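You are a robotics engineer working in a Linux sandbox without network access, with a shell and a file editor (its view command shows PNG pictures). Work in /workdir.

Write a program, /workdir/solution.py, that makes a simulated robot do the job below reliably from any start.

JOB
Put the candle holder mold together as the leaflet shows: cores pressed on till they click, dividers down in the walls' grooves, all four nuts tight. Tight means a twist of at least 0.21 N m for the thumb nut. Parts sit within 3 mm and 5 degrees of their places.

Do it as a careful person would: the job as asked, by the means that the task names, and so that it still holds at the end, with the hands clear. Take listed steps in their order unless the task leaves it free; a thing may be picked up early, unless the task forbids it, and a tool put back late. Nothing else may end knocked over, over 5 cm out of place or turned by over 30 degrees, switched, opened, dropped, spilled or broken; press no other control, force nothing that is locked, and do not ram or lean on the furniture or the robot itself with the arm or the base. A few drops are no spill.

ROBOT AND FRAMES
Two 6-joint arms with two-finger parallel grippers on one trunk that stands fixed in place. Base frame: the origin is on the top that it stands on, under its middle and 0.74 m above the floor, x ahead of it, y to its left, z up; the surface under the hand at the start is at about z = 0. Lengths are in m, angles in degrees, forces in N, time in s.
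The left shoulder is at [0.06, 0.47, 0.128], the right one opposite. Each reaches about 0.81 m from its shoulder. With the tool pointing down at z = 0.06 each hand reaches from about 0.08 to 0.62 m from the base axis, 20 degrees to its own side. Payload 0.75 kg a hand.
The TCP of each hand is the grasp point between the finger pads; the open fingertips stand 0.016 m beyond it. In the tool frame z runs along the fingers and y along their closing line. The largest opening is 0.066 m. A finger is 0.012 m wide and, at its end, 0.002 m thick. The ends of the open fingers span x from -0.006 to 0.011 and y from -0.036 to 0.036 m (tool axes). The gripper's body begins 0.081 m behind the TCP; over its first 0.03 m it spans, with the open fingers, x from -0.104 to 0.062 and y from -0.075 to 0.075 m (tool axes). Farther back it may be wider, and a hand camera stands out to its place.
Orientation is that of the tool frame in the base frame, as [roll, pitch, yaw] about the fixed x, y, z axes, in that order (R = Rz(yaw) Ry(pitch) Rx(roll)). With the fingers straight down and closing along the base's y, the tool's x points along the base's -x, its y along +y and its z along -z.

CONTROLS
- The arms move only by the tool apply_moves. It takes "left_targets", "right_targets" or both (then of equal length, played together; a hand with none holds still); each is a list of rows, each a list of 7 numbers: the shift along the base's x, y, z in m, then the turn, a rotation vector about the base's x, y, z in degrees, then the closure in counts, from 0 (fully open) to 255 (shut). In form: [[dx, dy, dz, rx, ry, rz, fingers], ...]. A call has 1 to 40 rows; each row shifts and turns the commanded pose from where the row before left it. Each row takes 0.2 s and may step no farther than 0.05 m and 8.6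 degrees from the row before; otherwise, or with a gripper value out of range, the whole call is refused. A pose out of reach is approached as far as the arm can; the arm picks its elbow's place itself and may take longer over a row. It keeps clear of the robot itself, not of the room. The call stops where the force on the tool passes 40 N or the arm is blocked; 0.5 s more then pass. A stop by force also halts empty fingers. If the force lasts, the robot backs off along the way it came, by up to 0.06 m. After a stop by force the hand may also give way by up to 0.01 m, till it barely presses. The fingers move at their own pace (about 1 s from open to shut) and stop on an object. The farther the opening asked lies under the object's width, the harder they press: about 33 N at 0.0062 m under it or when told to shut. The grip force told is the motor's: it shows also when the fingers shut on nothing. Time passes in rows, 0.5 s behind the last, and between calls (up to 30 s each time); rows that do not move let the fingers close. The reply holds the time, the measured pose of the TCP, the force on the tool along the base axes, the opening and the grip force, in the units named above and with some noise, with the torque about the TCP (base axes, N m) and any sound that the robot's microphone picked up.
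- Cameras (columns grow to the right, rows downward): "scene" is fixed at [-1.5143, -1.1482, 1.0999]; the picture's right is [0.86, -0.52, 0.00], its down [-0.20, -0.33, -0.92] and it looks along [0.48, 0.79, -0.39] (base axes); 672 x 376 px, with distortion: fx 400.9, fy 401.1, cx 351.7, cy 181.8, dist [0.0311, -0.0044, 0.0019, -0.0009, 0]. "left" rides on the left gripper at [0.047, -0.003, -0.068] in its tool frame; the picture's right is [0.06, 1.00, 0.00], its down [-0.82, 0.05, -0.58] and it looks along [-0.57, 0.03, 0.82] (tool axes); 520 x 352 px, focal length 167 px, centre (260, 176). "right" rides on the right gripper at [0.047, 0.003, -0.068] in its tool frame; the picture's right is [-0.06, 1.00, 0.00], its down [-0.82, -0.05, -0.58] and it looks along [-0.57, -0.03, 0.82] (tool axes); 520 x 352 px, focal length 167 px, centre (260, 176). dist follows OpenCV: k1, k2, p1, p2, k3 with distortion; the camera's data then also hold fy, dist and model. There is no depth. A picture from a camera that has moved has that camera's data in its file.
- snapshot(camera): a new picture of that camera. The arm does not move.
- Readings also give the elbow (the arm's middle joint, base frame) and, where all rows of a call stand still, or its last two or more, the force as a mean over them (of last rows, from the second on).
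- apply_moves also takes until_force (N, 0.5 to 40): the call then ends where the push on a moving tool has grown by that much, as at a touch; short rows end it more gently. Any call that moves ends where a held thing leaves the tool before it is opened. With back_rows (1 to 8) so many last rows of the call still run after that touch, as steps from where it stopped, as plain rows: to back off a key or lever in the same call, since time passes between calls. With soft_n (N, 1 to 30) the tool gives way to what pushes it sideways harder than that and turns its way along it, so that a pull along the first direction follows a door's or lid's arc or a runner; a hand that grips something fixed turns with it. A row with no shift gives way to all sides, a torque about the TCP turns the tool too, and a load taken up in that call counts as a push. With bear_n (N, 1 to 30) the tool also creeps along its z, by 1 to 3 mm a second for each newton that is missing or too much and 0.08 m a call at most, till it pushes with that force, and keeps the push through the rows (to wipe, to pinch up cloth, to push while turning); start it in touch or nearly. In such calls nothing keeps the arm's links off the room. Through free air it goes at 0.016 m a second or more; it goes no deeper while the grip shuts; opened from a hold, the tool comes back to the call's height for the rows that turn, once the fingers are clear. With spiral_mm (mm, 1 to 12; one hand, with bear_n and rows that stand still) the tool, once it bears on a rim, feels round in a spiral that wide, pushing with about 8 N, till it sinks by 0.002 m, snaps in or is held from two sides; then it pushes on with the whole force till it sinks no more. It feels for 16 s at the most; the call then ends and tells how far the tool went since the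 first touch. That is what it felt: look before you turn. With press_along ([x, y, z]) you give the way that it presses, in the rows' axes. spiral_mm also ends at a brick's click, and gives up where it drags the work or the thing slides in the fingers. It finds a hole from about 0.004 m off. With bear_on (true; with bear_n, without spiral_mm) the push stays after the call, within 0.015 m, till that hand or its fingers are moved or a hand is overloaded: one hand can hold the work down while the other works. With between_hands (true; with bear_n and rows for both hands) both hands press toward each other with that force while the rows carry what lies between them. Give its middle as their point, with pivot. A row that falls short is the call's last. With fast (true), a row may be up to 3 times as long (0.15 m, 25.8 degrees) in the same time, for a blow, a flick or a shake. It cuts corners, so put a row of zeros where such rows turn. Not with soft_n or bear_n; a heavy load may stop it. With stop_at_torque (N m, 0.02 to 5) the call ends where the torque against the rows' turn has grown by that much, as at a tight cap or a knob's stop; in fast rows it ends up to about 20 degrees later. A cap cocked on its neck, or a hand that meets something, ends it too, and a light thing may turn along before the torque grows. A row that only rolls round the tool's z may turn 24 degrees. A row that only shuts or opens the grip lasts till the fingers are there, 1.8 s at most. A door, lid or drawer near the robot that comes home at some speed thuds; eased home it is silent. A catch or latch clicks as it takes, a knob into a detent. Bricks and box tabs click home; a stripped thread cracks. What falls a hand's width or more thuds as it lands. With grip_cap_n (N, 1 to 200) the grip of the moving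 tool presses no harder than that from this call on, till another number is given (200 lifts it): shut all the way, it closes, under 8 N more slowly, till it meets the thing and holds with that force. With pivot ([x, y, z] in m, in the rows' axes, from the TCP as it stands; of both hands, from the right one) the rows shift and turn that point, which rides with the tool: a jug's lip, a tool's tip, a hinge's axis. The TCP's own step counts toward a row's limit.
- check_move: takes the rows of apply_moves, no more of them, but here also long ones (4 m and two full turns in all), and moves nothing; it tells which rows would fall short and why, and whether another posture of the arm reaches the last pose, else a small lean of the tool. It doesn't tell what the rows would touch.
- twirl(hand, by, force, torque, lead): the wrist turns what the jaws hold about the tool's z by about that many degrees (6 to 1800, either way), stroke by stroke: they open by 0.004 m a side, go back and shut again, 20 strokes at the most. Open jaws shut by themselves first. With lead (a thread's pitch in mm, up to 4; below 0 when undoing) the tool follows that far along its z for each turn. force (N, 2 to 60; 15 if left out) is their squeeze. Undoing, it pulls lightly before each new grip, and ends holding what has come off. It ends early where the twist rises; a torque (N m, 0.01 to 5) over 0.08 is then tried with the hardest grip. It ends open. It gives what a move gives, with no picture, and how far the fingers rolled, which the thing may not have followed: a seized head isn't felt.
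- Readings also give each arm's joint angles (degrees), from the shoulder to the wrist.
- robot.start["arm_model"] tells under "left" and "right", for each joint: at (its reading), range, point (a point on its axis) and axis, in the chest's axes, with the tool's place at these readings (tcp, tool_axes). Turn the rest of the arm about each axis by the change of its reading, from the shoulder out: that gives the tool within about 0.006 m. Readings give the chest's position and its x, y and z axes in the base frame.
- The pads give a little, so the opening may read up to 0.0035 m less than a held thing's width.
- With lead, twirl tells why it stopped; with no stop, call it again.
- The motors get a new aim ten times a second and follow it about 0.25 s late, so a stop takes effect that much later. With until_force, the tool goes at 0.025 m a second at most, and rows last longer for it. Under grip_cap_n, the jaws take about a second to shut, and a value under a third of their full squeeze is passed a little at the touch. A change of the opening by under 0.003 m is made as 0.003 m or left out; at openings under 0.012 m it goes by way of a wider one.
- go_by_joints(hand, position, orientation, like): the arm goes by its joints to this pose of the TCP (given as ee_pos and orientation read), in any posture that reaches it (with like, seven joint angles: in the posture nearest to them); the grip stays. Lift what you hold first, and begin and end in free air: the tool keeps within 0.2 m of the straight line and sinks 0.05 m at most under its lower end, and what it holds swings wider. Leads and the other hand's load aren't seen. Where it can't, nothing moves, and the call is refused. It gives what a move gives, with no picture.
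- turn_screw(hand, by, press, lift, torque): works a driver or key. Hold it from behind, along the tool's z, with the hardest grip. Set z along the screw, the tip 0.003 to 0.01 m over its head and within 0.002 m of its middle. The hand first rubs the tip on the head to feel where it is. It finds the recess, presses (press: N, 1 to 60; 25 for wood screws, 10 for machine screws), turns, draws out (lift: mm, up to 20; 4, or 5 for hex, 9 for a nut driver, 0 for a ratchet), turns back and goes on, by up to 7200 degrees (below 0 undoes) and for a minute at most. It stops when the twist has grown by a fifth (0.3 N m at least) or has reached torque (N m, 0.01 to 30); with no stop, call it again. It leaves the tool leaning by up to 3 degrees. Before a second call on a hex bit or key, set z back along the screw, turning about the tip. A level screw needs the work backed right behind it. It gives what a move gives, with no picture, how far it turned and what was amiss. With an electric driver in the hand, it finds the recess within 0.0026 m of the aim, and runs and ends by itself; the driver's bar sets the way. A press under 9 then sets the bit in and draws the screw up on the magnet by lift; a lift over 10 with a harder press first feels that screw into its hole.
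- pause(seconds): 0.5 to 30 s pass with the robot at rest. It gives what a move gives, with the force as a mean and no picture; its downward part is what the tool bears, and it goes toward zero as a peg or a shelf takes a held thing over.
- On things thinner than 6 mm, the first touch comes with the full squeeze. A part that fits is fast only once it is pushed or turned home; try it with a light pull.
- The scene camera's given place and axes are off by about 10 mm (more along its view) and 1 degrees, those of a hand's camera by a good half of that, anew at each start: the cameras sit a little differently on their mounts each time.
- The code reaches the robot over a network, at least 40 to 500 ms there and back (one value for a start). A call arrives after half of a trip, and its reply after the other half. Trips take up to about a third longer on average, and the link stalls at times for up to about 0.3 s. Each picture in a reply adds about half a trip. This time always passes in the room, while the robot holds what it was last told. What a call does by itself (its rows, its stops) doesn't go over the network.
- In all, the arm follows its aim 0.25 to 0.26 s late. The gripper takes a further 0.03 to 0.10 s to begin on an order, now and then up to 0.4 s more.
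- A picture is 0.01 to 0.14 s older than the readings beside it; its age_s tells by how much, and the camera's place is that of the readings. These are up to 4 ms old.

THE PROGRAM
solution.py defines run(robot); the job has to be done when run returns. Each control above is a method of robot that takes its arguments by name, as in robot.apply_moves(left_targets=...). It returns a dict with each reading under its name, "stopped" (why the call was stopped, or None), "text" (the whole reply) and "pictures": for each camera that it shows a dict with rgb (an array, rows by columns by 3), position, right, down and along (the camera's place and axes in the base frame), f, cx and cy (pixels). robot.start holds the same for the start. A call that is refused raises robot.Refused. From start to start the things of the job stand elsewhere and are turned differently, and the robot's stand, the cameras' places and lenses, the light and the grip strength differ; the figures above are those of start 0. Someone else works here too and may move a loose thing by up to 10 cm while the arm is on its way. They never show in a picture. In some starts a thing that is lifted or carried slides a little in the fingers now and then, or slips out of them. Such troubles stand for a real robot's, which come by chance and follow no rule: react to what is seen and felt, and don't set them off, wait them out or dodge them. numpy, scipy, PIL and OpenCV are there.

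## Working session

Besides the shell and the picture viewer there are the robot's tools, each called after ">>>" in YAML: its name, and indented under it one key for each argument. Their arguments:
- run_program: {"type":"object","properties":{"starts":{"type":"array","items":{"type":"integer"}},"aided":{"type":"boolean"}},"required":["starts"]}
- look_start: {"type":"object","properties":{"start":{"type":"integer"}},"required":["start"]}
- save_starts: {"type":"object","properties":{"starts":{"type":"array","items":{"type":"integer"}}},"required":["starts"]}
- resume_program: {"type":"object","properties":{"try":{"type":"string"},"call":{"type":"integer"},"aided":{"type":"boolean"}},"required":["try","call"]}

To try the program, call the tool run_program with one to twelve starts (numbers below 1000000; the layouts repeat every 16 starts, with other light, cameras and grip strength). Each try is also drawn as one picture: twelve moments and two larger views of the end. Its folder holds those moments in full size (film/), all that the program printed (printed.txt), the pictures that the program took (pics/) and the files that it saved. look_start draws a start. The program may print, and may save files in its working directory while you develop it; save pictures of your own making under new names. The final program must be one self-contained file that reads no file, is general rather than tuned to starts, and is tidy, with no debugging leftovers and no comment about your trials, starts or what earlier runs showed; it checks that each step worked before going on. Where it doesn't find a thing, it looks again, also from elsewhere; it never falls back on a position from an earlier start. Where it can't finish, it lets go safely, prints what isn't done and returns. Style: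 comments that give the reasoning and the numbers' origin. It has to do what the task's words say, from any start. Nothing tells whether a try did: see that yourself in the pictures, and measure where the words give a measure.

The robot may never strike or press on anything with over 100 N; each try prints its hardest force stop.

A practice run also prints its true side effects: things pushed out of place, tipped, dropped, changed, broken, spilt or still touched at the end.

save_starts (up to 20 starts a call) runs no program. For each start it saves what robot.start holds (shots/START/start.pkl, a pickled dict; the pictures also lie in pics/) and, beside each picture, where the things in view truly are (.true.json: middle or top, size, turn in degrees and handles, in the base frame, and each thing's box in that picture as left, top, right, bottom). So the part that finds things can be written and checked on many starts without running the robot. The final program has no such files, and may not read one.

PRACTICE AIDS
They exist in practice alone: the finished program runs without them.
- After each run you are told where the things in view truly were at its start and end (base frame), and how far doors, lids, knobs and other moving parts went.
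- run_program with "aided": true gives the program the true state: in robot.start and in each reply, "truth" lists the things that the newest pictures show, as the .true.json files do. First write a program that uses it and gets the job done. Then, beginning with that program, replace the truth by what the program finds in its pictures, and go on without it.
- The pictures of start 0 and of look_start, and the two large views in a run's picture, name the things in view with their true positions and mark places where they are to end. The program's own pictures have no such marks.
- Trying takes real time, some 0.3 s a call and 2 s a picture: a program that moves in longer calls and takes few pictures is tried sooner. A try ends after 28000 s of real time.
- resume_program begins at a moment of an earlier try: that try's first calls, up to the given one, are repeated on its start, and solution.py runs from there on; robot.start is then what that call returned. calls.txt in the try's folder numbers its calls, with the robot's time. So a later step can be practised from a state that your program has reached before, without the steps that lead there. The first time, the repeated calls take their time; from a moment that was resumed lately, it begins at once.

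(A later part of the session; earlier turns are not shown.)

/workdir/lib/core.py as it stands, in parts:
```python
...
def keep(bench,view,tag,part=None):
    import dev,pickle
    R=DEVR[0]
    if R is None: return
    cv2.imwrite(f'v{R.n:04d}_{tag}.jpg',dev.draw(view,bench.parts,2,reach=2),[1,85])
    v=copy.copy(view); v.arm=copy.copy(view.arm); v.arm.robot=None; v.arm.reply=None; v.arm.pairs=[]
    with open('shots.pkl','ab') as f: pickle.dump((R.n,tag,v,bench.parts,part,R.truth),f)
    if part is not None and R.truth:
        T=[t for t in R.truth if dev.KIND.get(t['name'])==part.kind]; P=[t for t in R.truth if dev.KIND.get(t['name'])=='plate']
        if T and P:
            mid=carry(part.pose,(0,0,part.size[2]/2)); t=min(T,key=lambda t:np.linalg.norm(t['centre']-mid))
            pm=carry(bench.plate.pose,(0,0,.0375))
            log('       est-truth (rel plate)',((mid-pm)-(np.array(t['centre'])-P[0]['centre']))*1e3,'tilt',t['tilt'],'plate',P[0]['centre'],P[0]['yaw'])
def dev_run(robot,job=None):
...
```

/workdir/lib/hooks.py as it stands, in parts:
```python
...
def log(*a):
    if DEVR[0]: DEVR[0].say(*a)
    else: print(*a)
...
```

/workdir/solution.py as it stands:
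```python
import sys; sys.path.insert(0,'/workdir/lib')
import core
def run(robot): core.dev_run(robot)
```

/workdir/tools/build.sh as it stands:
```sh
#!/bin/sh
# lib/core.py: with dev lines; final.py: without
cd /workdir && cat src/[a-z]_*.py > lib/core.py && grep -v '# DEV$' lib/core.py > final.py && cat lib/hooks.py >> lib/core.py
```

>>> run_program:
  starts: [0,5,8,12]
  aided: true

```text
start 0: the program ran to its end; ended at 422 s after 246 calls; force stops 0; side effects: none; picture: runs/016_start0/film.png
truly, at the start (base frame, m): mold base plate middle [0.207, -0.013, 0.038], turned 108.0 degrees; grooved mold wall middle [0.295, 0.182, 0.02], turned -177.0 degrees; grooved mold wall middle [0.304, 0.31, 0.02], turned -5.0 degrees; mold divider middle [0.271, -0.255, 0.026], turned -90.0 degrees; mold divider middle [0.307, -0.255, 0.026], turned -90.0 degrees; mold divider middle [0.343, -0.255, 0.026], turned -90.0 degrees; mold divider middle [0.379, -0.255, 0.026], turned -90.0 degrees; round mold core middle [0.41, -0.001, 0.009], turned -30.0 degrees; round mold core middle [0.44, -0.092, 0.009], turned -66.0 degrees; round mold core middle [0.451, -0.343, 0.009], turned 169.0 degrees; thumb nut middle [0.422, -0.172, 0.007], turned -160.0 degrees; thumb nut middle [0.55, -0.283, 0.007], turned 177.0 degrees; thumb nut middle [0.487, -0.197, 0.007], turned 72.0 degrees; thumb nut middle [0.363, -0.325, 0.007], turned 110.0 degrees; poured mosaic piece middle [0.366, 0.456, 0.008], turned -75.0 degrees; poured mosaic piece middle [0.463, 0.456, 0.008], turned -140.0 degrees
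truly, at the end (base frame, m): mold base plate middle [0.207, -0.013, 0.038], turned 108.0 degrees; grooved mold wall middle [0.298, 0.148, 0.022], turned 179.0 degrees; grooved mold wall middle [0.167, -0.026, 0.037], turned -72.0 degrees; mold divider middle [0.271, -0.255, 0.026], turned -90.0 degrees; mold divider middle [0.307, -0.255, 0.026], turned -90.0 degrees; mold divider middle [0.343, -0.255, 0.026], turned -90.0 degrees; mold divider middle [0.379, -0.255, 0.026], turned -90.0 degrees; round mold core middle [0.186, 0.053, 0.026], turned 83.0 degrees; round mold core middle [0.228, -0.079, 0.026], turned -14.0 degrees; round mold core middle [0.207, -0.013, 0.026], turned -145.0 degrees; thumb nut middle [0.422, -0.172, 0.007], turned -160.0 degrees; thumb nut middle [0.55, -0.283, 0.007], turned 177.0 degrees; thumb nut middle [0.487, -0.197, 0.007], turned 72.0 degrees; thumb nut middle [0.363, -0.325, 0.007], turned 110.0 degrees; poured mosaic piece middle [0.26, 0.454, 0.008], turned -120.0 degrees; poured mosaic piece middle [0.366, 0.456, 0.008], turned -75.0 degrees

start 5: the program ran to its end; ended at 1611 s after 802 calls; force stops 0; side effects: none; picture: runs/016_start5/film.png
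truly, at the start (base frame, m): mold base plate middle [0.33, -0.01, 0.038], turned -91.0 degrees; grooved mold wall middle [0.358, 0.218, 0.02], turned -177.0 degrees; grooved mold wall middle [0.413, 0.314, 0.02], turned -174.0 degrees; mold divider middle [0.271, -0.255, 0.026], turned -90.0 degrees; mold divider middle [0.307, -0.255, 0.026], turned -90.0 degrees; mold divider middle [0.343, -0.255, 0.026], turned -90.0 degrees; mold divider middle [0.379, -0.255, 0.026], turned -90.0 degrees; round mold core middle [0.469, 0.078, 0.009], turned 5.0 degrees; round mold core middle [0.476, 0.012, 0.009], turned -31.0 degrees; round mold core middle [0.484, 0.154, 0.009], turned -160.0 degrees; thumb nut middle [0.33, -0.365, 0.007], turned -37.0 degrees; thumb nut middle [0.47, -0.227, 0.007], turned -17.0 degrees; thumb nut middle [0.418, -0.395, 0.007], turned 80.0 degrees; thumb nut middle [0.185, -0.058, 0.007], turned 51.0 degrees; leaflet middle [0.638, -0.059, 0.133], turned -91.0 degrees; large mixing cup middle [0.62, -0.49, 0.054], turned 131.0 degrees
truly, at the end (base frame, m): mold base plate middle [0.329, -0.009, 0.038], turned -91.0 degrees; grooved mold wall middle [0.373, -0.009, 0.037], turned 89.0 degrees; grooved mold wall middle [0.286, -0.009, 0.037], turned -91.0 degrees; mold divider middle [0.338, -0.094, 0.051], turned 90.0 degrees; mold divider middle [0.33, -0.043, 0.037], turned 179.0 degrees; mold divider middle [0.328, 0.025, 0.037], turned -1.0 degrees; mold divider middle [0.329, -0.113, 0.037], turned 180.0 degrees; round mold core middle [0.329, -0.078, 0.026], turned -106.0 degrees; round mold core middle [0.329, -0.009, 0.026], turned 65.0 degrees; thumb nut middle [0.33, -0.365, 0.007], turned -37.0 degrees; thumb nut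 middle [0.47, -0.227, 0.007], turned -17.0 degrees; thumb nut middle [0.418, -0.395, 0.007], turned 80.0 degrees; thumb nut middle [0.185, -0.058, 0.007], turned 51.0 degrees; poured mosaic piece middle [0.26, 0.454, 0.008], turned -120.0 degrees; poured mosaic piece middle [0.366, 0.456, 0.008], turned -75.0 degrees; poured mosaic piece middle [0.26, 0.555, 0.008], turned -20.0 degrees

start 8: the program ran to its end; ended at 1468 s after 816 calls; force stops 0; side effects: none; picture: runs/016_start8/film.png
truly, at the start (base frame, m): mold base plate middle [0.19, 0.069, 0.038], turned -90.0 degrees; grooved mold wall middle [0.458, 0.238, 0.02], turned 0.0 degrees; grooved mold wall middle [0.251, 0.317, 0.02], turned -166.0 degrees; mold divider middle [0.221, -0.205, 0.026], turned -90.0 degrees; mold divider middle [0.257, -0.205, 0.026], turned -90.0 degrees; mold divider middle [0.293, -0.205, 0.026], turned -90.0 degrees; mold divider middle [0.329, -0.205, 0.026], turned -90.0 degrees; round mold core middle [0.376, -0.015, 0.009], turned -74.0 degrees; round mold core middle [0.145, -0.174, 0.009], turned 143.0 degrees; round mold core middle [0.378, 0.052, 0.009], turned -79.0 degrees; thumb nut middle [0.36, -0.116, 0.007], turned 68.0 degrees; thumb nut middle [0.384, -0.253, 0.007], turned -163.0 degrees; thumb nut middle [0.325, -0.296, 0.007], turned 44.0 degrees; thumb nut middle [0.401, -0.171, 0.007], turned -120.0 degrees; leaflet middle [0.569, -0.021, 0.133], turned -94.0 degrees; large mixing cup middle [0.57, -0.44, 0.054], turned 131.0 degrees
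truly, at the end (base frame, m): mold base plate middle [0.197, 0.038, 0.038], turned -96.0 degrees; grooved mold wall middle [0.154, 0.042, 0.037], turned -96.0 degrees; grooved mold wall middle [0.24, 0.033, 0.037], turned 84.0 degrees; mold divider middle [0.188, -0.065, 0.037], turned 174.0 degrees; mold divider middle [0.206, 0.141, 0.037], turned -6.0 degrees; mold divider middle [0.193, 0.004, 0.037], turned 174.0 degrees; round mold core middle [0.191, -0.031, 0.026], turned 135.0 degrees; thumb nut middle [0.227, -0.09, 0.064], turned 94.0 degrees; thumb nut middle [0.252, 0.157, 0.064], turned 152.0 degrees; thumb nut middle [0.143, -0.081, 0.064], turned 59.0 degrees; thumb nut middle [0.167, 0.166, 0.064], turned 44.0 degrees; poured mosaic piece middle [0.21, 0.504, 0.008], turned -120.0 degrees; poured mosaic piece middle [0.316, 0.506, 0.008], turned -75.0 degrees; poured mosaic piece middle [0.21, 0.605, 0.008], turned -20.0 degrees; poured mosaic piece middle [0.413, 0.506, 0.008], turned -140.0 degrees; poured mosaic piece middle [0.317, 0.607, 0.008], turned -50.0 degrees

start 12: the program ran to its end; ended at 842 s after 486 calls; force stops 0; side effects: none; picture: runs/016_start12/film.png
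truly, at the start (base frame, m): mold base plate middle [0.28, 0.026, 0.038], turned -90.0 degrees; grooved mold wall middle [0.267, 0.247, 0.02], turned 168.0 degrees; grooved mold wall middle [0.345, 0.398, 0.02], turned -175.0 degrees; mold divider middle [0.221, -0.205, 0.026], turned -90.0 degrees; mold divider middle [0.257, -0.205, 0.026], turned -90.0 degrees; mold divider middle [0.293, -0.205, 0.026], turned -90.0 degrees; mold divider middle [0.329, -0.205, 0.026], turned -90.0 degrees; round mold core middle [0.387, 0.156, 0.009], turned -87.0 degrees; round mold core middle [0.406, -0.129, 0.009], turned -30.0 degrees; round mold core middle [0.391, -0.053, 0.009], turned 69.0 degrees; thumb nut middle [0.165, 0.017, 0.007], turned 116.0 degrees; thumb nut middle [0.406, -0.202, 0.007], turned -109.0 degrees; thumb nut middle [0.178, -0.327, 0.007], turned -112.0 degrees; thumb nut middle [0.299, -0.314, 0.007], turned 23.0 degrees; poured mosaic piece middle [0.413, 0.506, 0.008], turned -140.0 degrees; poured mosaic piece middle [0.316, 0.506, 0.008], turned -75.0 degrees
truly, at the end (base frame, m): mold base plate middle [0.28, 0.025, 0.038], turned -90.0 degrees; grooved mold wall middle [0.237, 0.025, 0.037], turned -90.0 degrees; grooved mold wall middle [0.323, 0.025, 0.037], turned 90.0 degrees; mold divider middle [0.279, -0.078, 0.037], turned -180.0 degrees; mold divider middle [0.279, 0.06, 0.037], turned 0.0 degrees; mold divider middle [0.284, 0.125, 0.055], turned -6.0 degrees; mold divider middle [0.281, -0.009, 0.037], turned -180.0 degrees; round mold core middle [0.28, -0.044, 0.026], turned -52.0 degrees; round mold core middle [0.28, 0.094, 0.026], turned 18.0 degrees; thumb nut middle [0.165, 0.017, 0.007], turned 116.0 degrees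; thumb nut middle [0.406, -0.202, 0.007], turned -109.0 degrees; thumb nut middle [0.178, -0.327, 0.007], turned -112.0 degrees; thumb nut middle [0.299, -0.314, 0.007], turned 23.0 degrees; poured mosaic piece middle [0.21, 0.504, 0.008], turned -120.0 degrees; poured mosaic piece middle [0.316, 0.506, 0.008], turned -75.0 degrees; poured mosaic piece middle [0.21, 0.605, 0.008], turned -20.0 degrees
```

```bash
cd /workdir
cat > tools/sum.sh <<'E'
#!/bin/sh
# short summary of a run's log
for r in "$@"; do echo "== $r"; grep -E "plan |TROUBLE|landed|heard|Trace|Error|< apply_moves [^N]" $r/log.txt | sed -E 's/ +/ /g' | awk '/landed/{n++; next} {if(n) printf " x%d\n",n; else if(NR>1) printf "\n"; n=0; printf "%s",substr($0,1,110)} END{print " x" n}' | grep -v "heard: snap"; done
E
sh tools/sum.sh runs/016_start0 runs/016_start5 runs/016_start8 runs/016_start12
```

```text
== runs/016_start0
[48] plan core right direct 1.7 from [ 452.22 -346.96] to [0. 0.] lean 0 x1
[68] plan core right direct 1.9 from [441.37 -94.99] to [-69. 0.] lean 0 x2
[93] plan core right direct 2.7 from [411.16 -3.13] to [69. 0.] lean -10 x2
[121] plan wall left direct 1.5 from [306.5 307.78] to [ 0. 42.5] lean 0 x1
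[141] plan wall left direct 1.6 from [295.85 179.88] to [ 0. -42.5] lean 0
[148] < apply_moves stopped in row 5 (left hand): the held thing left the tool; the commanded pose is now the 
[148] TROUBLE the left arm stopped: stopped in row 5 (left hand): the held thing left the tool; the commanded 
[174] TROUBLE no loose wall is in sight
[198] TROUBLE no loose wall is in sight
[222] TROUBLE no loose wall is in sight x0
== runs/016_start5
[48] plan core left direct 2.4 from [467.88 81.58] to [69. 0.] lean -10 x1
[69] plan core left direct 2.7 from [482.35 157.07] to [0. 0.] lean -10 x2
[97] plan core left direct 3.5 from [475.05 15.19] to [-69. 0.] lean -25 x1
[120] plan wall left direct 1.8 from [410.12 317.68] to [ 0. 42.5] lean 0 x1
[139] plan wall left direct 2.1 from [355.43 221.07] to [ 0. -42.5] lean -10 x1
[158] plan divider right direct 1.8 from [ 272.12 -253.89] to [-103.5 0. ] lean 0 x12
[311] TROUBLE the divider does not go into its place
[337] plan divider right direct 2.1 from [ 380.4 -253.4] to [-103.5 0. ] lean 0 x2
[365] plan divider right direct 3.6 from [ 308.37 -253.89] to [-34.5 0. ] lean 0 x9
[516] plan divider right direct 4.5 from [ 343.81 -253.3 ] to [34.5 0. ] lean -10 x12
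[728] TROUBLE the divider does not go into its place
[754] TROUBLE no loose divider is in sight
[778] TROUBLE no loose divider is in sight x0
== runs/016_start8
[48] plan core right direct 1.7 from [ 144.97 -173.45] to [-69. 0.] lean 0 x1
[68] plan core left direct 1.8 from [378.42 50.83] to [69. 0.] lean 0 x1
[90] plan core right direct 2.4 from [375.79 -16.49] to [0. 0.] lean -10 x1
[111] plan wall left direct 1.6 from [250.98 315.08] to [ 0. -42.5] lean 0 x1
[131] plan wall left direct 1.7 from [459.11 235.94] to [ 0. 42.5] lean 0 x1
[156] plan divider right direct 1.8 from [ 220.31 -205.37] to [-103.5 0. ] lean 0 x5
[224] plan divider right direct 3.2 from [ 328.31 -205.97] to [-34.5 0. ] lean 0 x4
[282] plan divider right relay 5.2 from [ 256.32 -205.63] to [295. 0.] lean 0
[296] plan divider left direct 1.4 from [295.98 1.85] to [103.5 0. ] lean 0 x1
[320] plan divider right relay 6.3 from [ 292.33 -205.79] to [295. 0.] lean 0
[335] plan divider left direct 2.7 from [295.4 2.31] to [34.5 0. ] lean 0 x3
[394] plan nut right direct 0.8 from [ 323.47 -296.86] to [-124. 42.5] lean 0 x3
[485] < apply_moves stopped in row 3 (right hand): the torque grew by the amount asked; the commanded pose is 
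[502] plan nut right direct 0.8 from [ 359.35 -117.49] to [-124. -42.5] lean 0 x1
[579] < apply_moves stopped in row 3 (right hand): the torque grew by the amount asked; the commanded pose is 
[602] plan nut right direct 3.5 from [ 399.93 -172.56] to [124. 42.5] lean -32 x1
[675] < apply_moves stopped in row 21 (left hand): the torque grew by the amount asked; the commanded pose is 
[697] plan nut right relay 4.3 from [ 383.25 -254.52] to [295. 0.] lean 0
[712] plan nut left direct 0.9 from [294.99 0.56] to [124. -42.5] lean 0 x2
[792] < apply_moves stopped in row 21 (left hand): the torque grew by the amount asked; the commanded pose is  x0
== runs/016_start12
[48] plan core right direct 1.8 from [ 405.53 -127.52] to [-69. 0.] lean 0 x1
[68] plan core left direct 1.9 from [385.6 157.86] to [0. 0.] lean 0 x1
[90] plan core right direct 3.1 from [391.1 -51.08] to [69. 0.] lean -18 x2
[120] plan wall left direct 1.6 from [342.08 400.14] to [ 0. -42.5] lean 0
[129] < apply_moves stopped in row 6 (left hand): the held thing left the tool; the commanded pose is now the 
[129] TROUBLE the left arm stopped: stopped in row 6 (left hand): the held thing left the tool; the commanded 
[155] plan wall left direct 1.6 from [341.34 404.82] to [ 0. -42.5] lean 0 x1
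[174] plan wall left direct 1.7 from [264.67 247.66] to [ 0. 42.5] lean 0 x1
[193] plan divider right direct 2.1 from [ 220.95 -204.09] to [-103.5 0. ] lean 0 x2
[222] plan divider right direct 3.4 from [ 328.97 -203.68] to [-34.5 0. ] lean 0 x2
[250] plan divider right direct 6.0 from [ 257.15 -203.99] to [34.5 0. ] lean -18 x1
[269] plan divider right relay 5.3 from [ 293.08 -203.62] to [155. -35.] lean 0
[283] plan divider left direct 1.3 from [154.24 -32.85] to [103.5 0. ] lean 0 x12
[412] TROUBLE the divider does not go into its place
[438] TROUBLE no loose divider is in sight
[462] TROUBLE no loose divider is in sight x0
```

```bash
cd /workdir; ls -l --time-style=full-iso runs/016_start8/{solution.py,log.txt,v0048*,v005*} | awk '{print $7,$9}' | head -4; awk -F'[][]' '$2>=415 && $2<=602' runs/016_start8/log.txt | grep -vE "inhand|plan |locate|gripped" | sed -E 's/ +/ /g; s/\(rel plate\)//' | cut -c1-150 | head -120
```

```text
17:11:00.383968672 runs/016_start8/log.txt
16:46:07.850900034 runs/016_start8/solution.py
16:47:48.793120566 runs/016_start8/v0051_above.jpg
16:47:55.484648310 runs/016_start8/v0056_aim.jpg
[417] est-truth  [-0.33 0.18 0.3 ] tilt 1 plate [0.19, 0.069, 0.038] -90.0
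[418] landed nut 2 aim [-1.25 -0.5 ] at [-0.43 0.1 ] -6.6
[419] est-truth  [-0.1 1.07 -0.38] tilt 1 plate [0.19, 0.069, 0.038] -90.0
[419] seen [ 0.11 -0.44] -6.8
[420] nut at (array([ 0., -0.]), np.float64(0.011149184077578367))
[424] check nut [ 0.53 -0.48 7.26] [ 0.77 -0.59 -0.09] 46/54 sd [0.24 0.18 0.4 ] 
[424] est-truth  [-0.18 -0.39 4.18] tilt 0 plate [0.19, 0.069, 0.038] -90.0
[424] wrench right -160.0 150.0
[427] nut nut [ 0.33 -0.01 6.9 ] [-0. 0.08 -0. ] 44/54 sd [0.17 0.13 0.38] 
[427] est-truth  [-0.03 -0.28 1.58] tilt 0 plate [0.19, 0.069, 0.038] -90.0
[428] stroke right tcp [146.95 -55.33 84.42] err [ 1.09 -0.22 -0.65] F [-0.3 0. -0.6] op 37.7 t 743.1
[431] turned right tcp [148.15 -55.75 83.5 ] err [-0.11 0.2 0.27] F [0.5 0. 2.6] op 28.0 t 751.0
[431] roll 150 torque [0.01, 0.02, 0.09] 9.1
[435] nut nut [0.37 0.09 5.89] [0.03 0.25 0. ] 43/54 sd [0.15 0.12 0.25] 
[435] est-truth  [ 0.2 -0.37 0.39] tilt 0 plate [0.19, 0.069, 0.038] -90.0
[435] stroke right tcp [147.77 -54.96 83.49] err [ 0.39 -0.53 -0.46] F [-0.2 -0.4 -0.4] op 38.0 t 757.1
[438] turned right tcp [147.97 -54.96 82.39] err [ 0.19 -0.53 0.65] F [0.6 1.1 1.2] op 28.4 t 765.2
[438] roll 149 torque [-0.05, -0.05, 0.08] 9.8
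[442] nut nut [0.33 0.18 4.71] [0.04 0.08 0. ] 41/54 sd [0.14 0.11 0.24] 
[442] est-truth  [ 0.41 -0.4 0.54] tilt 0 plate [0.19, 0.069, 0.038] -90.0
[443] stroke right tcp [146.17 -55.24 82.61] err [ 2.01 -0.21 -0.8 ] F [-0.3 -0.9 -0.6] op 38.4 t 773.0
[446] turned right tcp [147.97 -55.37 81.79] err [ 0.2 -0.09 0.02] F [0.7 1. 0.8] op 28.0 t 781.0
[446] roll 150 torque [-0.03, -0.03, 0.06] 8.1
[450] nut nut [0.1 0.32 3.33] [ 0.01 0. -0. ] 29/38 sd [0.14 0.12 0.25] 
[450] est-truth  [ 0.1 -0.32 0.22] tilt 0 plate [0.19, 0.069, 0.038] -90.0
[451] stroke right tcp [146.08 -54.35 79.52] err [ 2.01 -1.16 0.83] F [-0.3 1.3 -0.8] op 38.0 t 788.8
[454] turned right tcp [147.69 -54.07 78.6 ] err [ 0.4 -1.44 1.74] F [1. 1.5 0.9] op 27.6 t 797.5
[454] roll 150 torque [-0.05, 0.05, 0.03] 9.1
[458] nut nut [0. 0.36 2.29] [-0.14 -0. 0. ] 28/38 sd [0.16 0.12 0.25] 
[458] est-truth  [-0.05 -0.27 -0.16] tilt 0 plate [0.19, 0.069, 0.038] -90.0
[459] stroke right tcp [147.19 -54.47 79. ] err [ 1.03 -0.89 0.27] F [ 0.4 0.5 -1.1] op 37.6 t 805.2
[462] turned right tcp [147.6 -54.59 77.88] err [ 0.62 -0.77 1.39] F [-0.1 2.4 0. ] op 28.4 t 813.3
[462] roll 150 torque [-0.06, 0.05, 0.02] 8.6
[466] nut nut [0.09 0.19 1.41] [-0. -0.04 -0. ] 26/38 sd [0.16 0.12 0.26] 
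[466] est-truth  [ 0.43 -0.44 -0.28] tilt 0 plate [0.19, 0.069, 0.038] -90.0
[467] stroke right tcp [145.66 -55.76 78.72] err [2.4 0.79 0.29] F [-0.5 -2.1 0. ] op 38.4 t 821.1
[470] turned right tcp [148.07 -55.47 78.11] err [-0. 0.5 0.9] F [-0.2 1.1 0.4] op 28.3 t 829.1
[470] roll 150 torque [0.02, 0.07, 0.02] 9.1
[474] nut nut [0.38 0.17 0.61] [-0.02 0.09 -0. ] 31/38 sd [0.14 0.11 0.24] 
[474] est-truth  [ 0.26 -0.35 -0.03] tilt 0 plate [0.19, 0.069, 0.038] -90.0
[474] stroke right tcp [148.37 -55.07 78.4 ] err [-0.68 -0.53 0.39] F [-1. -1.4 -0.7] op 38.3 t 835.2
[477] turned right tcp [148.17 -55.37 77.41] err [-0.48 -0.23 1.38] F [-0.6 0.3 1.6] op 27.6 t 843.3
[477] roll 149 torque [-0.05, 0.02, 0.05] 8.7
[481] nut nut [ 0.33 0.12 -0.41] [0.08 0.13 0. ] 30/38 sd [0.15 0.13 0.26] 
[481] est-truth  [ 0.07 -0.27 0.25] tilt 0 plate [0.19, 0.069, 0.038] -90.0
[482] stroke right tcp [147.97 -55.06 80.01] err [ 0.11 -0.14 -0.94] F [-0.6 -0.4 -0.2] op 37.6 t 851.1
[485] < apply_moves stopped in row 3 (right hand): the torque grew by the amount asked; the commanded pose is now the measured one ['stopped in row 3 
[485] turned right tcp [147.57 -55.26 80.01] err [ 0.51 0.06 -0.94] F [-0.4 0.3 -0.1] op 28.2 t 855.4
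[485] roll -130 torque [0.02, -0.01, -0.07] 10.7
[489] nut nut [ 0.33 0.11 -0.54] [0.03 0. 0. ] 30/34 sd [0.17 0.13 0.27] 
[489] est-truth  [-0.06 -0.25 -0.91] tilt 0 plate [0.19, 0.069, 0.038] -90.0
[491] final -158.6 -158.0 torque [0.1, -0.01, 0.19] [148.08 -54.58 79.98] [-90.0]
[492] final -156.9 -156.0 torque [-0.16, -0.03, 0.21] [148.08 -54.58 79.98] [-90.0]
[493] final -155.0 -154.0 torque [0.01, 0.14, 0.31] [148.08 -54.58 79.98] [-90.0]
[494] final -152.8 -152.0 torque [-0.11, 0.02, 0.25] [148.08 -54.58 79.99] [-90.0]
[495] final -150.6 -150.0 torque [0.08, -0.04, 0.32] [148.08 -54.58 79.98] [-90.0]
[496] final -149.0 -148.0 torque [-0.22, -0.03, 0.33] [148.08 -54.58 79.98] [-90.0]
[497] final -147.1 -146.0 torque [-0.15, 0.08, 0.38] [148.18 -54.58 79.98] [-90.0]
[498] final -145.1 -144.0 torque [0.03, 0.19, 0.46] [148.18 -54.58 79.98] [-90.0]
[501] nut nut [ 0.24 0.34 -0.57] [-0.04 -0.07 -0. ] 28/35 sd [0.14 0.15 0.27] 
[501] est-truth  [ 0.18 -0.26 -0.67] tilt 0 plate [0.19, 0.069, 0.038] -90.0
[507] at right tcp [ 358.93 -117.91 18.22] err [ 0.38 0.8 -0.23] F [-0.4 -0.1 0.6] op 46.2 t 888.9
[508] shut right tcp [ 359.13 -117.71 18.32] err [ 0.18 0.61 -0.32] F [ 1. 0.5 -0.5] op 27.7 t 890.1
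[510] est-truth  [-0.54 0.27 0.22] tilt 0 plate [0.19, 0.069, 0.038] -90.0
[512] est-truth  [-1.01 -0.83 0.78] tilt 0 plate [0.19, 0.069, 0.038] -90.0
[513] landed nut 0 aim [0. 0.] at [ 0.99 -0.33] -3.5
[514] est-truth  [-0.12 -0.12 0.84] tilt 0 plate [0.19, 0.069, 0.038] -90.0
[514] seen [ 1.02 -0.56] -3.6
[515] nut at (array([ 0., -0.]), np.float64(0.012338803513379612))
[519] check nut [-0.05 0.41 7.67] [-0.5 -0.64 -0.02] 48/55 sd [0.23 0.17 0.39] 
[519] est-truth  [-0.43 0.28 4.59] tilt 0 plate [0.19, 0.069, 0.038] -90.0
[519] wrench right -160.0 150.0
[522] nut nut [0.4 0.29 8.31] [0.03 0.15 0. ] 42/55 sd [0.17 0.17 0.44] 
[522] est-truth  [-0.24 -0.15 1.14] tilt 0 plate [0.19, 0.069, 0.038] -90.0
[523] stroke right tcp [234.13 -55.17 83.26] err [-0.53 -0.19 0.51] F [-0.3 0.1 -0.7] op 37.7 t 916.1
[526] turned right tcp [232.65 -53.87 82.36] err [ 0.95 -1.49 1.42] F [0.5 1.4 0.8] op 27.9 t 924.2
[526] roll 150 torque [-0.05, 0.06, 0.04] 9.1
[530] nut nut [0.24 0.33 7.01] [-0.15 0.01 0. ] 46/55 sd [0.13 0.13 0.24] 
[530] est-truth  [ 0.14 -0.02 1.44] tilt 0 plate [0.19, 0.069, 0.038] -90.0
[531] stroke right tcp [233.14 -54.27 83.06] err [ 0.18 -1.17 -0.81] F [0.6 0.1 0. ] op 37.9 t 931.9
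[534] turned right tcp [232.84 -54.89 82.04] err [ 0.49 -0.55 0.2 ] F [ 0. -0.1 0.4] op 28.4 t 939.6
[534] roll 149 torque [0.01, 0.04, 0.04] 9.1
[538] nut nut [0.37 0.26 6.03] [-0.14 -0.06 0. ] 47/55 sd [0.12 0.12 0.23] 
[538] est-truth  [-0.56 -0.29 0.99] tilt 0 plate [0.19, 0.069, 0.038] -90.0
[538] stroke right tcp [233.15 -54.6 82.03] err [ 0.27 -0.9 -0.73] F [ 0.9 1.5 -0.2] op 38.4 t 946.0
[541] turned right tcp [232.35 -54.52 80.92] err [ 1.06 -0.98 0.38] F [0.1 0.9 0.3] op 27.7 t 954.3
[541] roll 150 torque [-0.03, 0.15, 0.02] 8.5
[545] nut nut [0.34 0.25 4.7 ] [-0.15 0.04 0. ] 44/55 sd [0.13 0.12 0.23] 
[545] est-truth  [-0.63 -0.29 1.08] tilt 0 plate [0.19, 0.069, 0.038] -90.0
[546] stroke right tcp [231.94 -55.49 80.85] err [ 1.31 -0.07 -0.82] F [-0.3 -0.5 -0.8] op 37.7 t 962.3
[549] turned right tcp [232.75 -55.2 79.45] err [ 0.5 -0.36 0.58] F [0.5 2.4 0.3] op 27.7 t 970.2
[549] roll 149 torque [-0.03, 0.03, 0.03] 7.6
[553] nut nut [0.03 0.38 3.48] [-0.1 -0.07 0. ] 33/39 sd [0.13 0.13 0.25] 
[553] est-truth  [-0.69 -0.3 0.75] tilt 0 plate [0.19, 0.069, 0.038] -90.0
[553] stroke right tcp [233.75 -55. 79.24] err [-0.83 -0.55 -0.22] F [1. 1.1 0.9] op 37.7 t 976.3
[556] turned right tcp [232.46 -54.51 77.94] err [ 0.46 -1.04 1.08] F [ 0. -0.6 1. ] op 28.3 t 985.1
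[556] roll 149 torque [0.06, -0.03, 0.02] 8.7
[560] nut nut [0.27 0.32 2.61] [-0.2 0. -0. ] 32/39 sd [0.13 0.12 0.24] 
[560] est-truth  [-0.57 -0.26 0.49] tilt 0 plate [0.19, 0.069, 0.038] -90.0
[560] stroke right tcp [232.86 -55.01 77.84] err [ 0.18 -0.41 0.14] F [-0.7 -0.9 0.2] op 38.3 t 991.2
[563] turned right tcp [232.66 -55.22 76.63] err [ 0.38 -0.19 1.35] F [ 0.4 -0.3 -0.3] op 28.4 t 999.1
[563] roll 149 torque [-0.01, -0.03, 0.02] 9.3
[567] nut nut [0.12 0.33 1.39] [-0.12 -0.05 0. ] 31/39 sd [0.13 0.12 0.24] 
[567] est-truth  [-0.66 -0.27 0.65] tilt 0 plate [0.19, 0.069, 0.038] -90.0
[568] stroke right tcp [232.42 -56.48 77.98] err [ 0.55 1.09 -0.47] F [-0.2 -2.3 -0.9] op 38.4 t 1007.0
[571] turned right tcp [232.55 -54.8 76.86] err [ 0.42 -0.59 0.64] F [1.2 1.7 1.6] op 27.6 t 1015.0
[571] roll 149 torque [-0.02, -0.03, 0.15] 8.2
[575] nut nut [0.39 0.25 0.54] [-0.18 -0.01 -0. ] 34/39 sd [0.13 0.13 0.24] 
[575] est-truth  [-0.73 -0.3 0.38] tilt 0 plate [0.19, 0.069, 0.038] -90.0
[576] stroke right tcp [232.95 -54.89 77.37] err [ 0.18 -0.76 0.22] F [-0.4 -0.1 -0.5] op 37.6 t 1022.9
[579] < apply_moves stopped in row 3 (right hand): the torque grew by the amount asked; the commanded pose is now the measured one ['stopped in row 3 
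[579] turned right tcp [234.15 -54.6 77.36] err [-1.03 -1.05 0.23] F [ 0. -0.4 0.6] op 27.8 t 1027.2
[579] roll -146 torque [0.0, -0.04, -0.12] 9.1
[583] nut nut [0.22 0.24 0.47] [-0.11 -0.06 -0. ] 33/39 sd [0.12 0.13 0.24] 
[583] est-truth  [-0.77 -0.29 -0.43] tilt 0 plate [0.19, 0.069, 0.038] -90.0
[585] final -159.3 -158.0 torque [0.16, 0.13, 0.23] [233.75 -54.6 77.36] [-90.0]
[586] final -157.4 -156.0 torque [-0.02, -0.18, 0.25] [233.75 -54.71 77.35] [-90.0]
[587] final -155.7 -154.0 torque [-0.07, -0.08, 0.28] [233.75 -54.7 77.35] [-90.0]
[588] final -153.8 -152.0 torque [-0.11, -0.1, 0.28] [233.85 -54.61 77.35] [-90.0]
[589] final -151.6 -150.0 torque [-0.14, -0.11, 0.19] [233.95 -54.8 77.35] [-90.0]ls: cannot access 'runs/016_start8/v0048*': No such file or directory
```

```bash
cd /workdir; grep -E "final|roll -?[0-9]" runs/016_start8/log.txt | awk -F'[][]' '$2>=579' | sed -E 's/ +/ /g' | awk '/final/{print $1,$3,$4,"tz",$8,$9,$10,$11,$12,$13,$14; next}{print $1,$3,$7,$8}' | tr '\n' ';' | cut -c1-4200; echo; grep -oE "^\[[0-9]+\]|plate \[[^]]*\] -?[0-9.]+$" runs/016_start8/log.txt | grep -B1 plate | grep -v '^--' | paste - - | uniq -f1 | tr '\n' ';'
```

```text
[579] -146 -0.12] 9.1;[585] -159.3 -158.0 tz 0.23] [233.75 -54.6 77.36] [-90.0]  ;[586] -157.4 -156.0 tz 0.25] [233.75 -54.71 77.35] [-90.0]  ;[587] -155.7 -154.0 tz 0.28] [233.75 -54.7 77.35] [-90.0]  ;[588] -153.8 -152.0 tz 0.28] [233.85 -54.61 77.35] [-90.0]  ;[589] -151.6 -150.0 tz 0.19] [233.95 -54.8 77.35] [-90.0]  ;[590] -149.4 -148.0 tz 0.18] [234.25 -54.7 77.36] [-90.0]  ;[591] -147.5 -146.0 tz 0.18] [234.25 -54.7 77.46] [-90.0]  ;[592] -145.5 -144.0 tz 0.25] [234.15 -54.9 77.46] [-90.0]  ;[593] -143.6 -142.0 tz 0.27] [234.45 -54.7 77.46] [-90.0]  ;[594] -141.7 -140.0 tz 0.29] [234.25 -54.9 77.46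] [-90.0]  ;[595] -140.0 -138.0 tz 0.31] [234.15 -54.89 77.47] [-90.0]  ;[596] -137.6 -136.0 tz 0.34] [234.25 -54.89 77.47] [-90.0]  ;[597] -135.9 -134.0 tz 0.38] [234.35 -54.89 77.37] [-90.0]  ;[598] -134.0 -132.0 tz 0.41] [234.45 -54.89 77.37] [-90.0]  ;[628] -160 0.02] 8.6;[636] -159 0.08] 8.8;[644] -159 0.08] 7.5;[652] -159 0.06] 8.3;[659] -159 0.07] 8.5;[667] -160 0.07] 8.6;[675] -127 -0.1] 8.9;[681] 160.2 158.0 tz 0.22] [146.41 193.32 76.24] [-90.0]  ;[682] 158.0 156.0 tz 0.23] [146.52 193.31 76.25] [-90.0]  ;[683] 156.1 154.0 tz 0.26] [146.52 193.21 76.25] [-90.0]  ;[684] 154.3 152.0 tz 0.21] [146.43 192.92 76.15] [-90.0]  ;[685] 152.4 150.0 tz 0.22] [146.44 192.71 76.16] [-90.0]  ;[686] 150.1 148.0 tz 0.17] [146.44 192.61 76.16] [-90.0]  ;[687] 147.9 146.0 tz 0.16] [146.44 192.52 76.15] [-90.0]  ;[688] 145.7 144.0 tz 0.13] [146.43 192.42 76.25] [-90.0]  ;[689] 144.1 142.0 tz 0.29] [146.34 192.21 76.26] [-90.0]  ;[690] 142.2 140.0 tz 0.32] [146.34 192.22 76.26] [-90.0]  ;[691] 140.2 138.0 tz 0.37] [146.34 192.21 76.26] [-90.0]  ;[692] 138.5 136.0 tz 0.4] [146.34 192.11 76.26] [-90.0]  ;[693] 136.5 134.0 tz 0.44] [146.34 192.21 76.26] [-90.0]  ;[744] -159 0.04] 7.9;[752] -159 0.11] 9.3;[760] -159 0.05] 8.4;[768] -159 0.06] 8.8;[776] -160 0.08] 9.4;[784] -159 0.1] 8.1;[792] -135 -0.14] 9.3;[798] 159.5 158.0 tz 0.03] [234.13 192.41 76.01] [-96.0]  ;[799] 158.0 156.0 tz 0.05] [234.64 192.22 75.6 ] [-96.0] ;[800] 156.0 154.0 tz 0.04] [234.93 192.52 75.79] [-96.0]  ;[801] 153.6 152.0 tz 0.05] [234.34 192.11 76.01] [-96.0]  ;[802] 151.7 150.0 tz 0.04] [234.73 192.42 76.09] [-96.0]  ;[803] 149.4 148.0 tz 0.02] [234.64 192.3 76.21] [-96.0]  ;[804] 147.5 146.0 tz 0.05] [234.82 192.6 76.3 ] [-96.0] ;[805] 145.6 144.0 tz 0.08] [235.43 192.42 76.49] [-96.0]  ;[806] 143.6 142.0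 tz 0.01] [235.14 192.01 76.51] [-96.0]  ;[807] 141.7 140.0 tz 0.06] [234.73 192.2 76.01] [-96.0]  ;[808] 139.9 138.0 tz 0.04] [235.56 191.52 76.31] [-96.0]  ;[809] 137.1 136.0 tz 0.02] [235.57 191.13 76.32] [-96.0]  ;[810] 135.5 134.0 tz 0.06] [235.26 191.71 76.22] [-96.0]  ;[811] 133.6 132.0 tz 0.05] [235.97 191.14 76.21] [-96.0]  ;

[56]	plate [0.19, 0.069, 0.038] -90.0;[620]	plate [0.19, 0.068, 0.038] -90.0;[656]	plate [0.189, 0.069, 0.038] -90.0;[756]	plate [0.19, 0.069, 0.038] -90.0;[796]	plate [0.197, 0.038, 0.038] -96.0;
```

```bash
cd /workdir && ls && wc -l src/*.py lib/*.py tools/*
```

```text
final.py
lib
pics
runs
shots
solution.py
src
start0
tmp
tools
   140 src/a_geometry.py
   182 src/b_parts.py
   316 src/c_vision.py
   161 src/d_arm.py
    97 src/e_survey.py
   141 src/f_plan.py
   118 src/g_bench.py
   362 src/h_job.py
   143 lib/ba0.py
  1548 lib/core.py
    64 lib/dev.py
    59 lib/ex.py
    31 lib/hooks.py
    49 lib/kin.py
     3 tools/build.sh
    24 tools/col.py
    12 tools/crop.py
    45 tools/dims.py
     8 tools/err.py
    28 tools/err2.py
    63 tools/finger.py
    15 tools/fric.py
    17 tools/fric2.py
    15 tools/idplot.py
    15 tools/jt.py
    22 tools/lay.py
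    15 tools/mont.py
    15 tools/ortho.py
    23 tools/overview.py
    29 tools/sag.py
    22 tools/stiff.py
     3 tools/sum.sh
    33 tools/t_cal.py
     8 tools/t_leaf.py
    35 tools/t_plan.py
    21 tools/zoom.py
  3882 total
```

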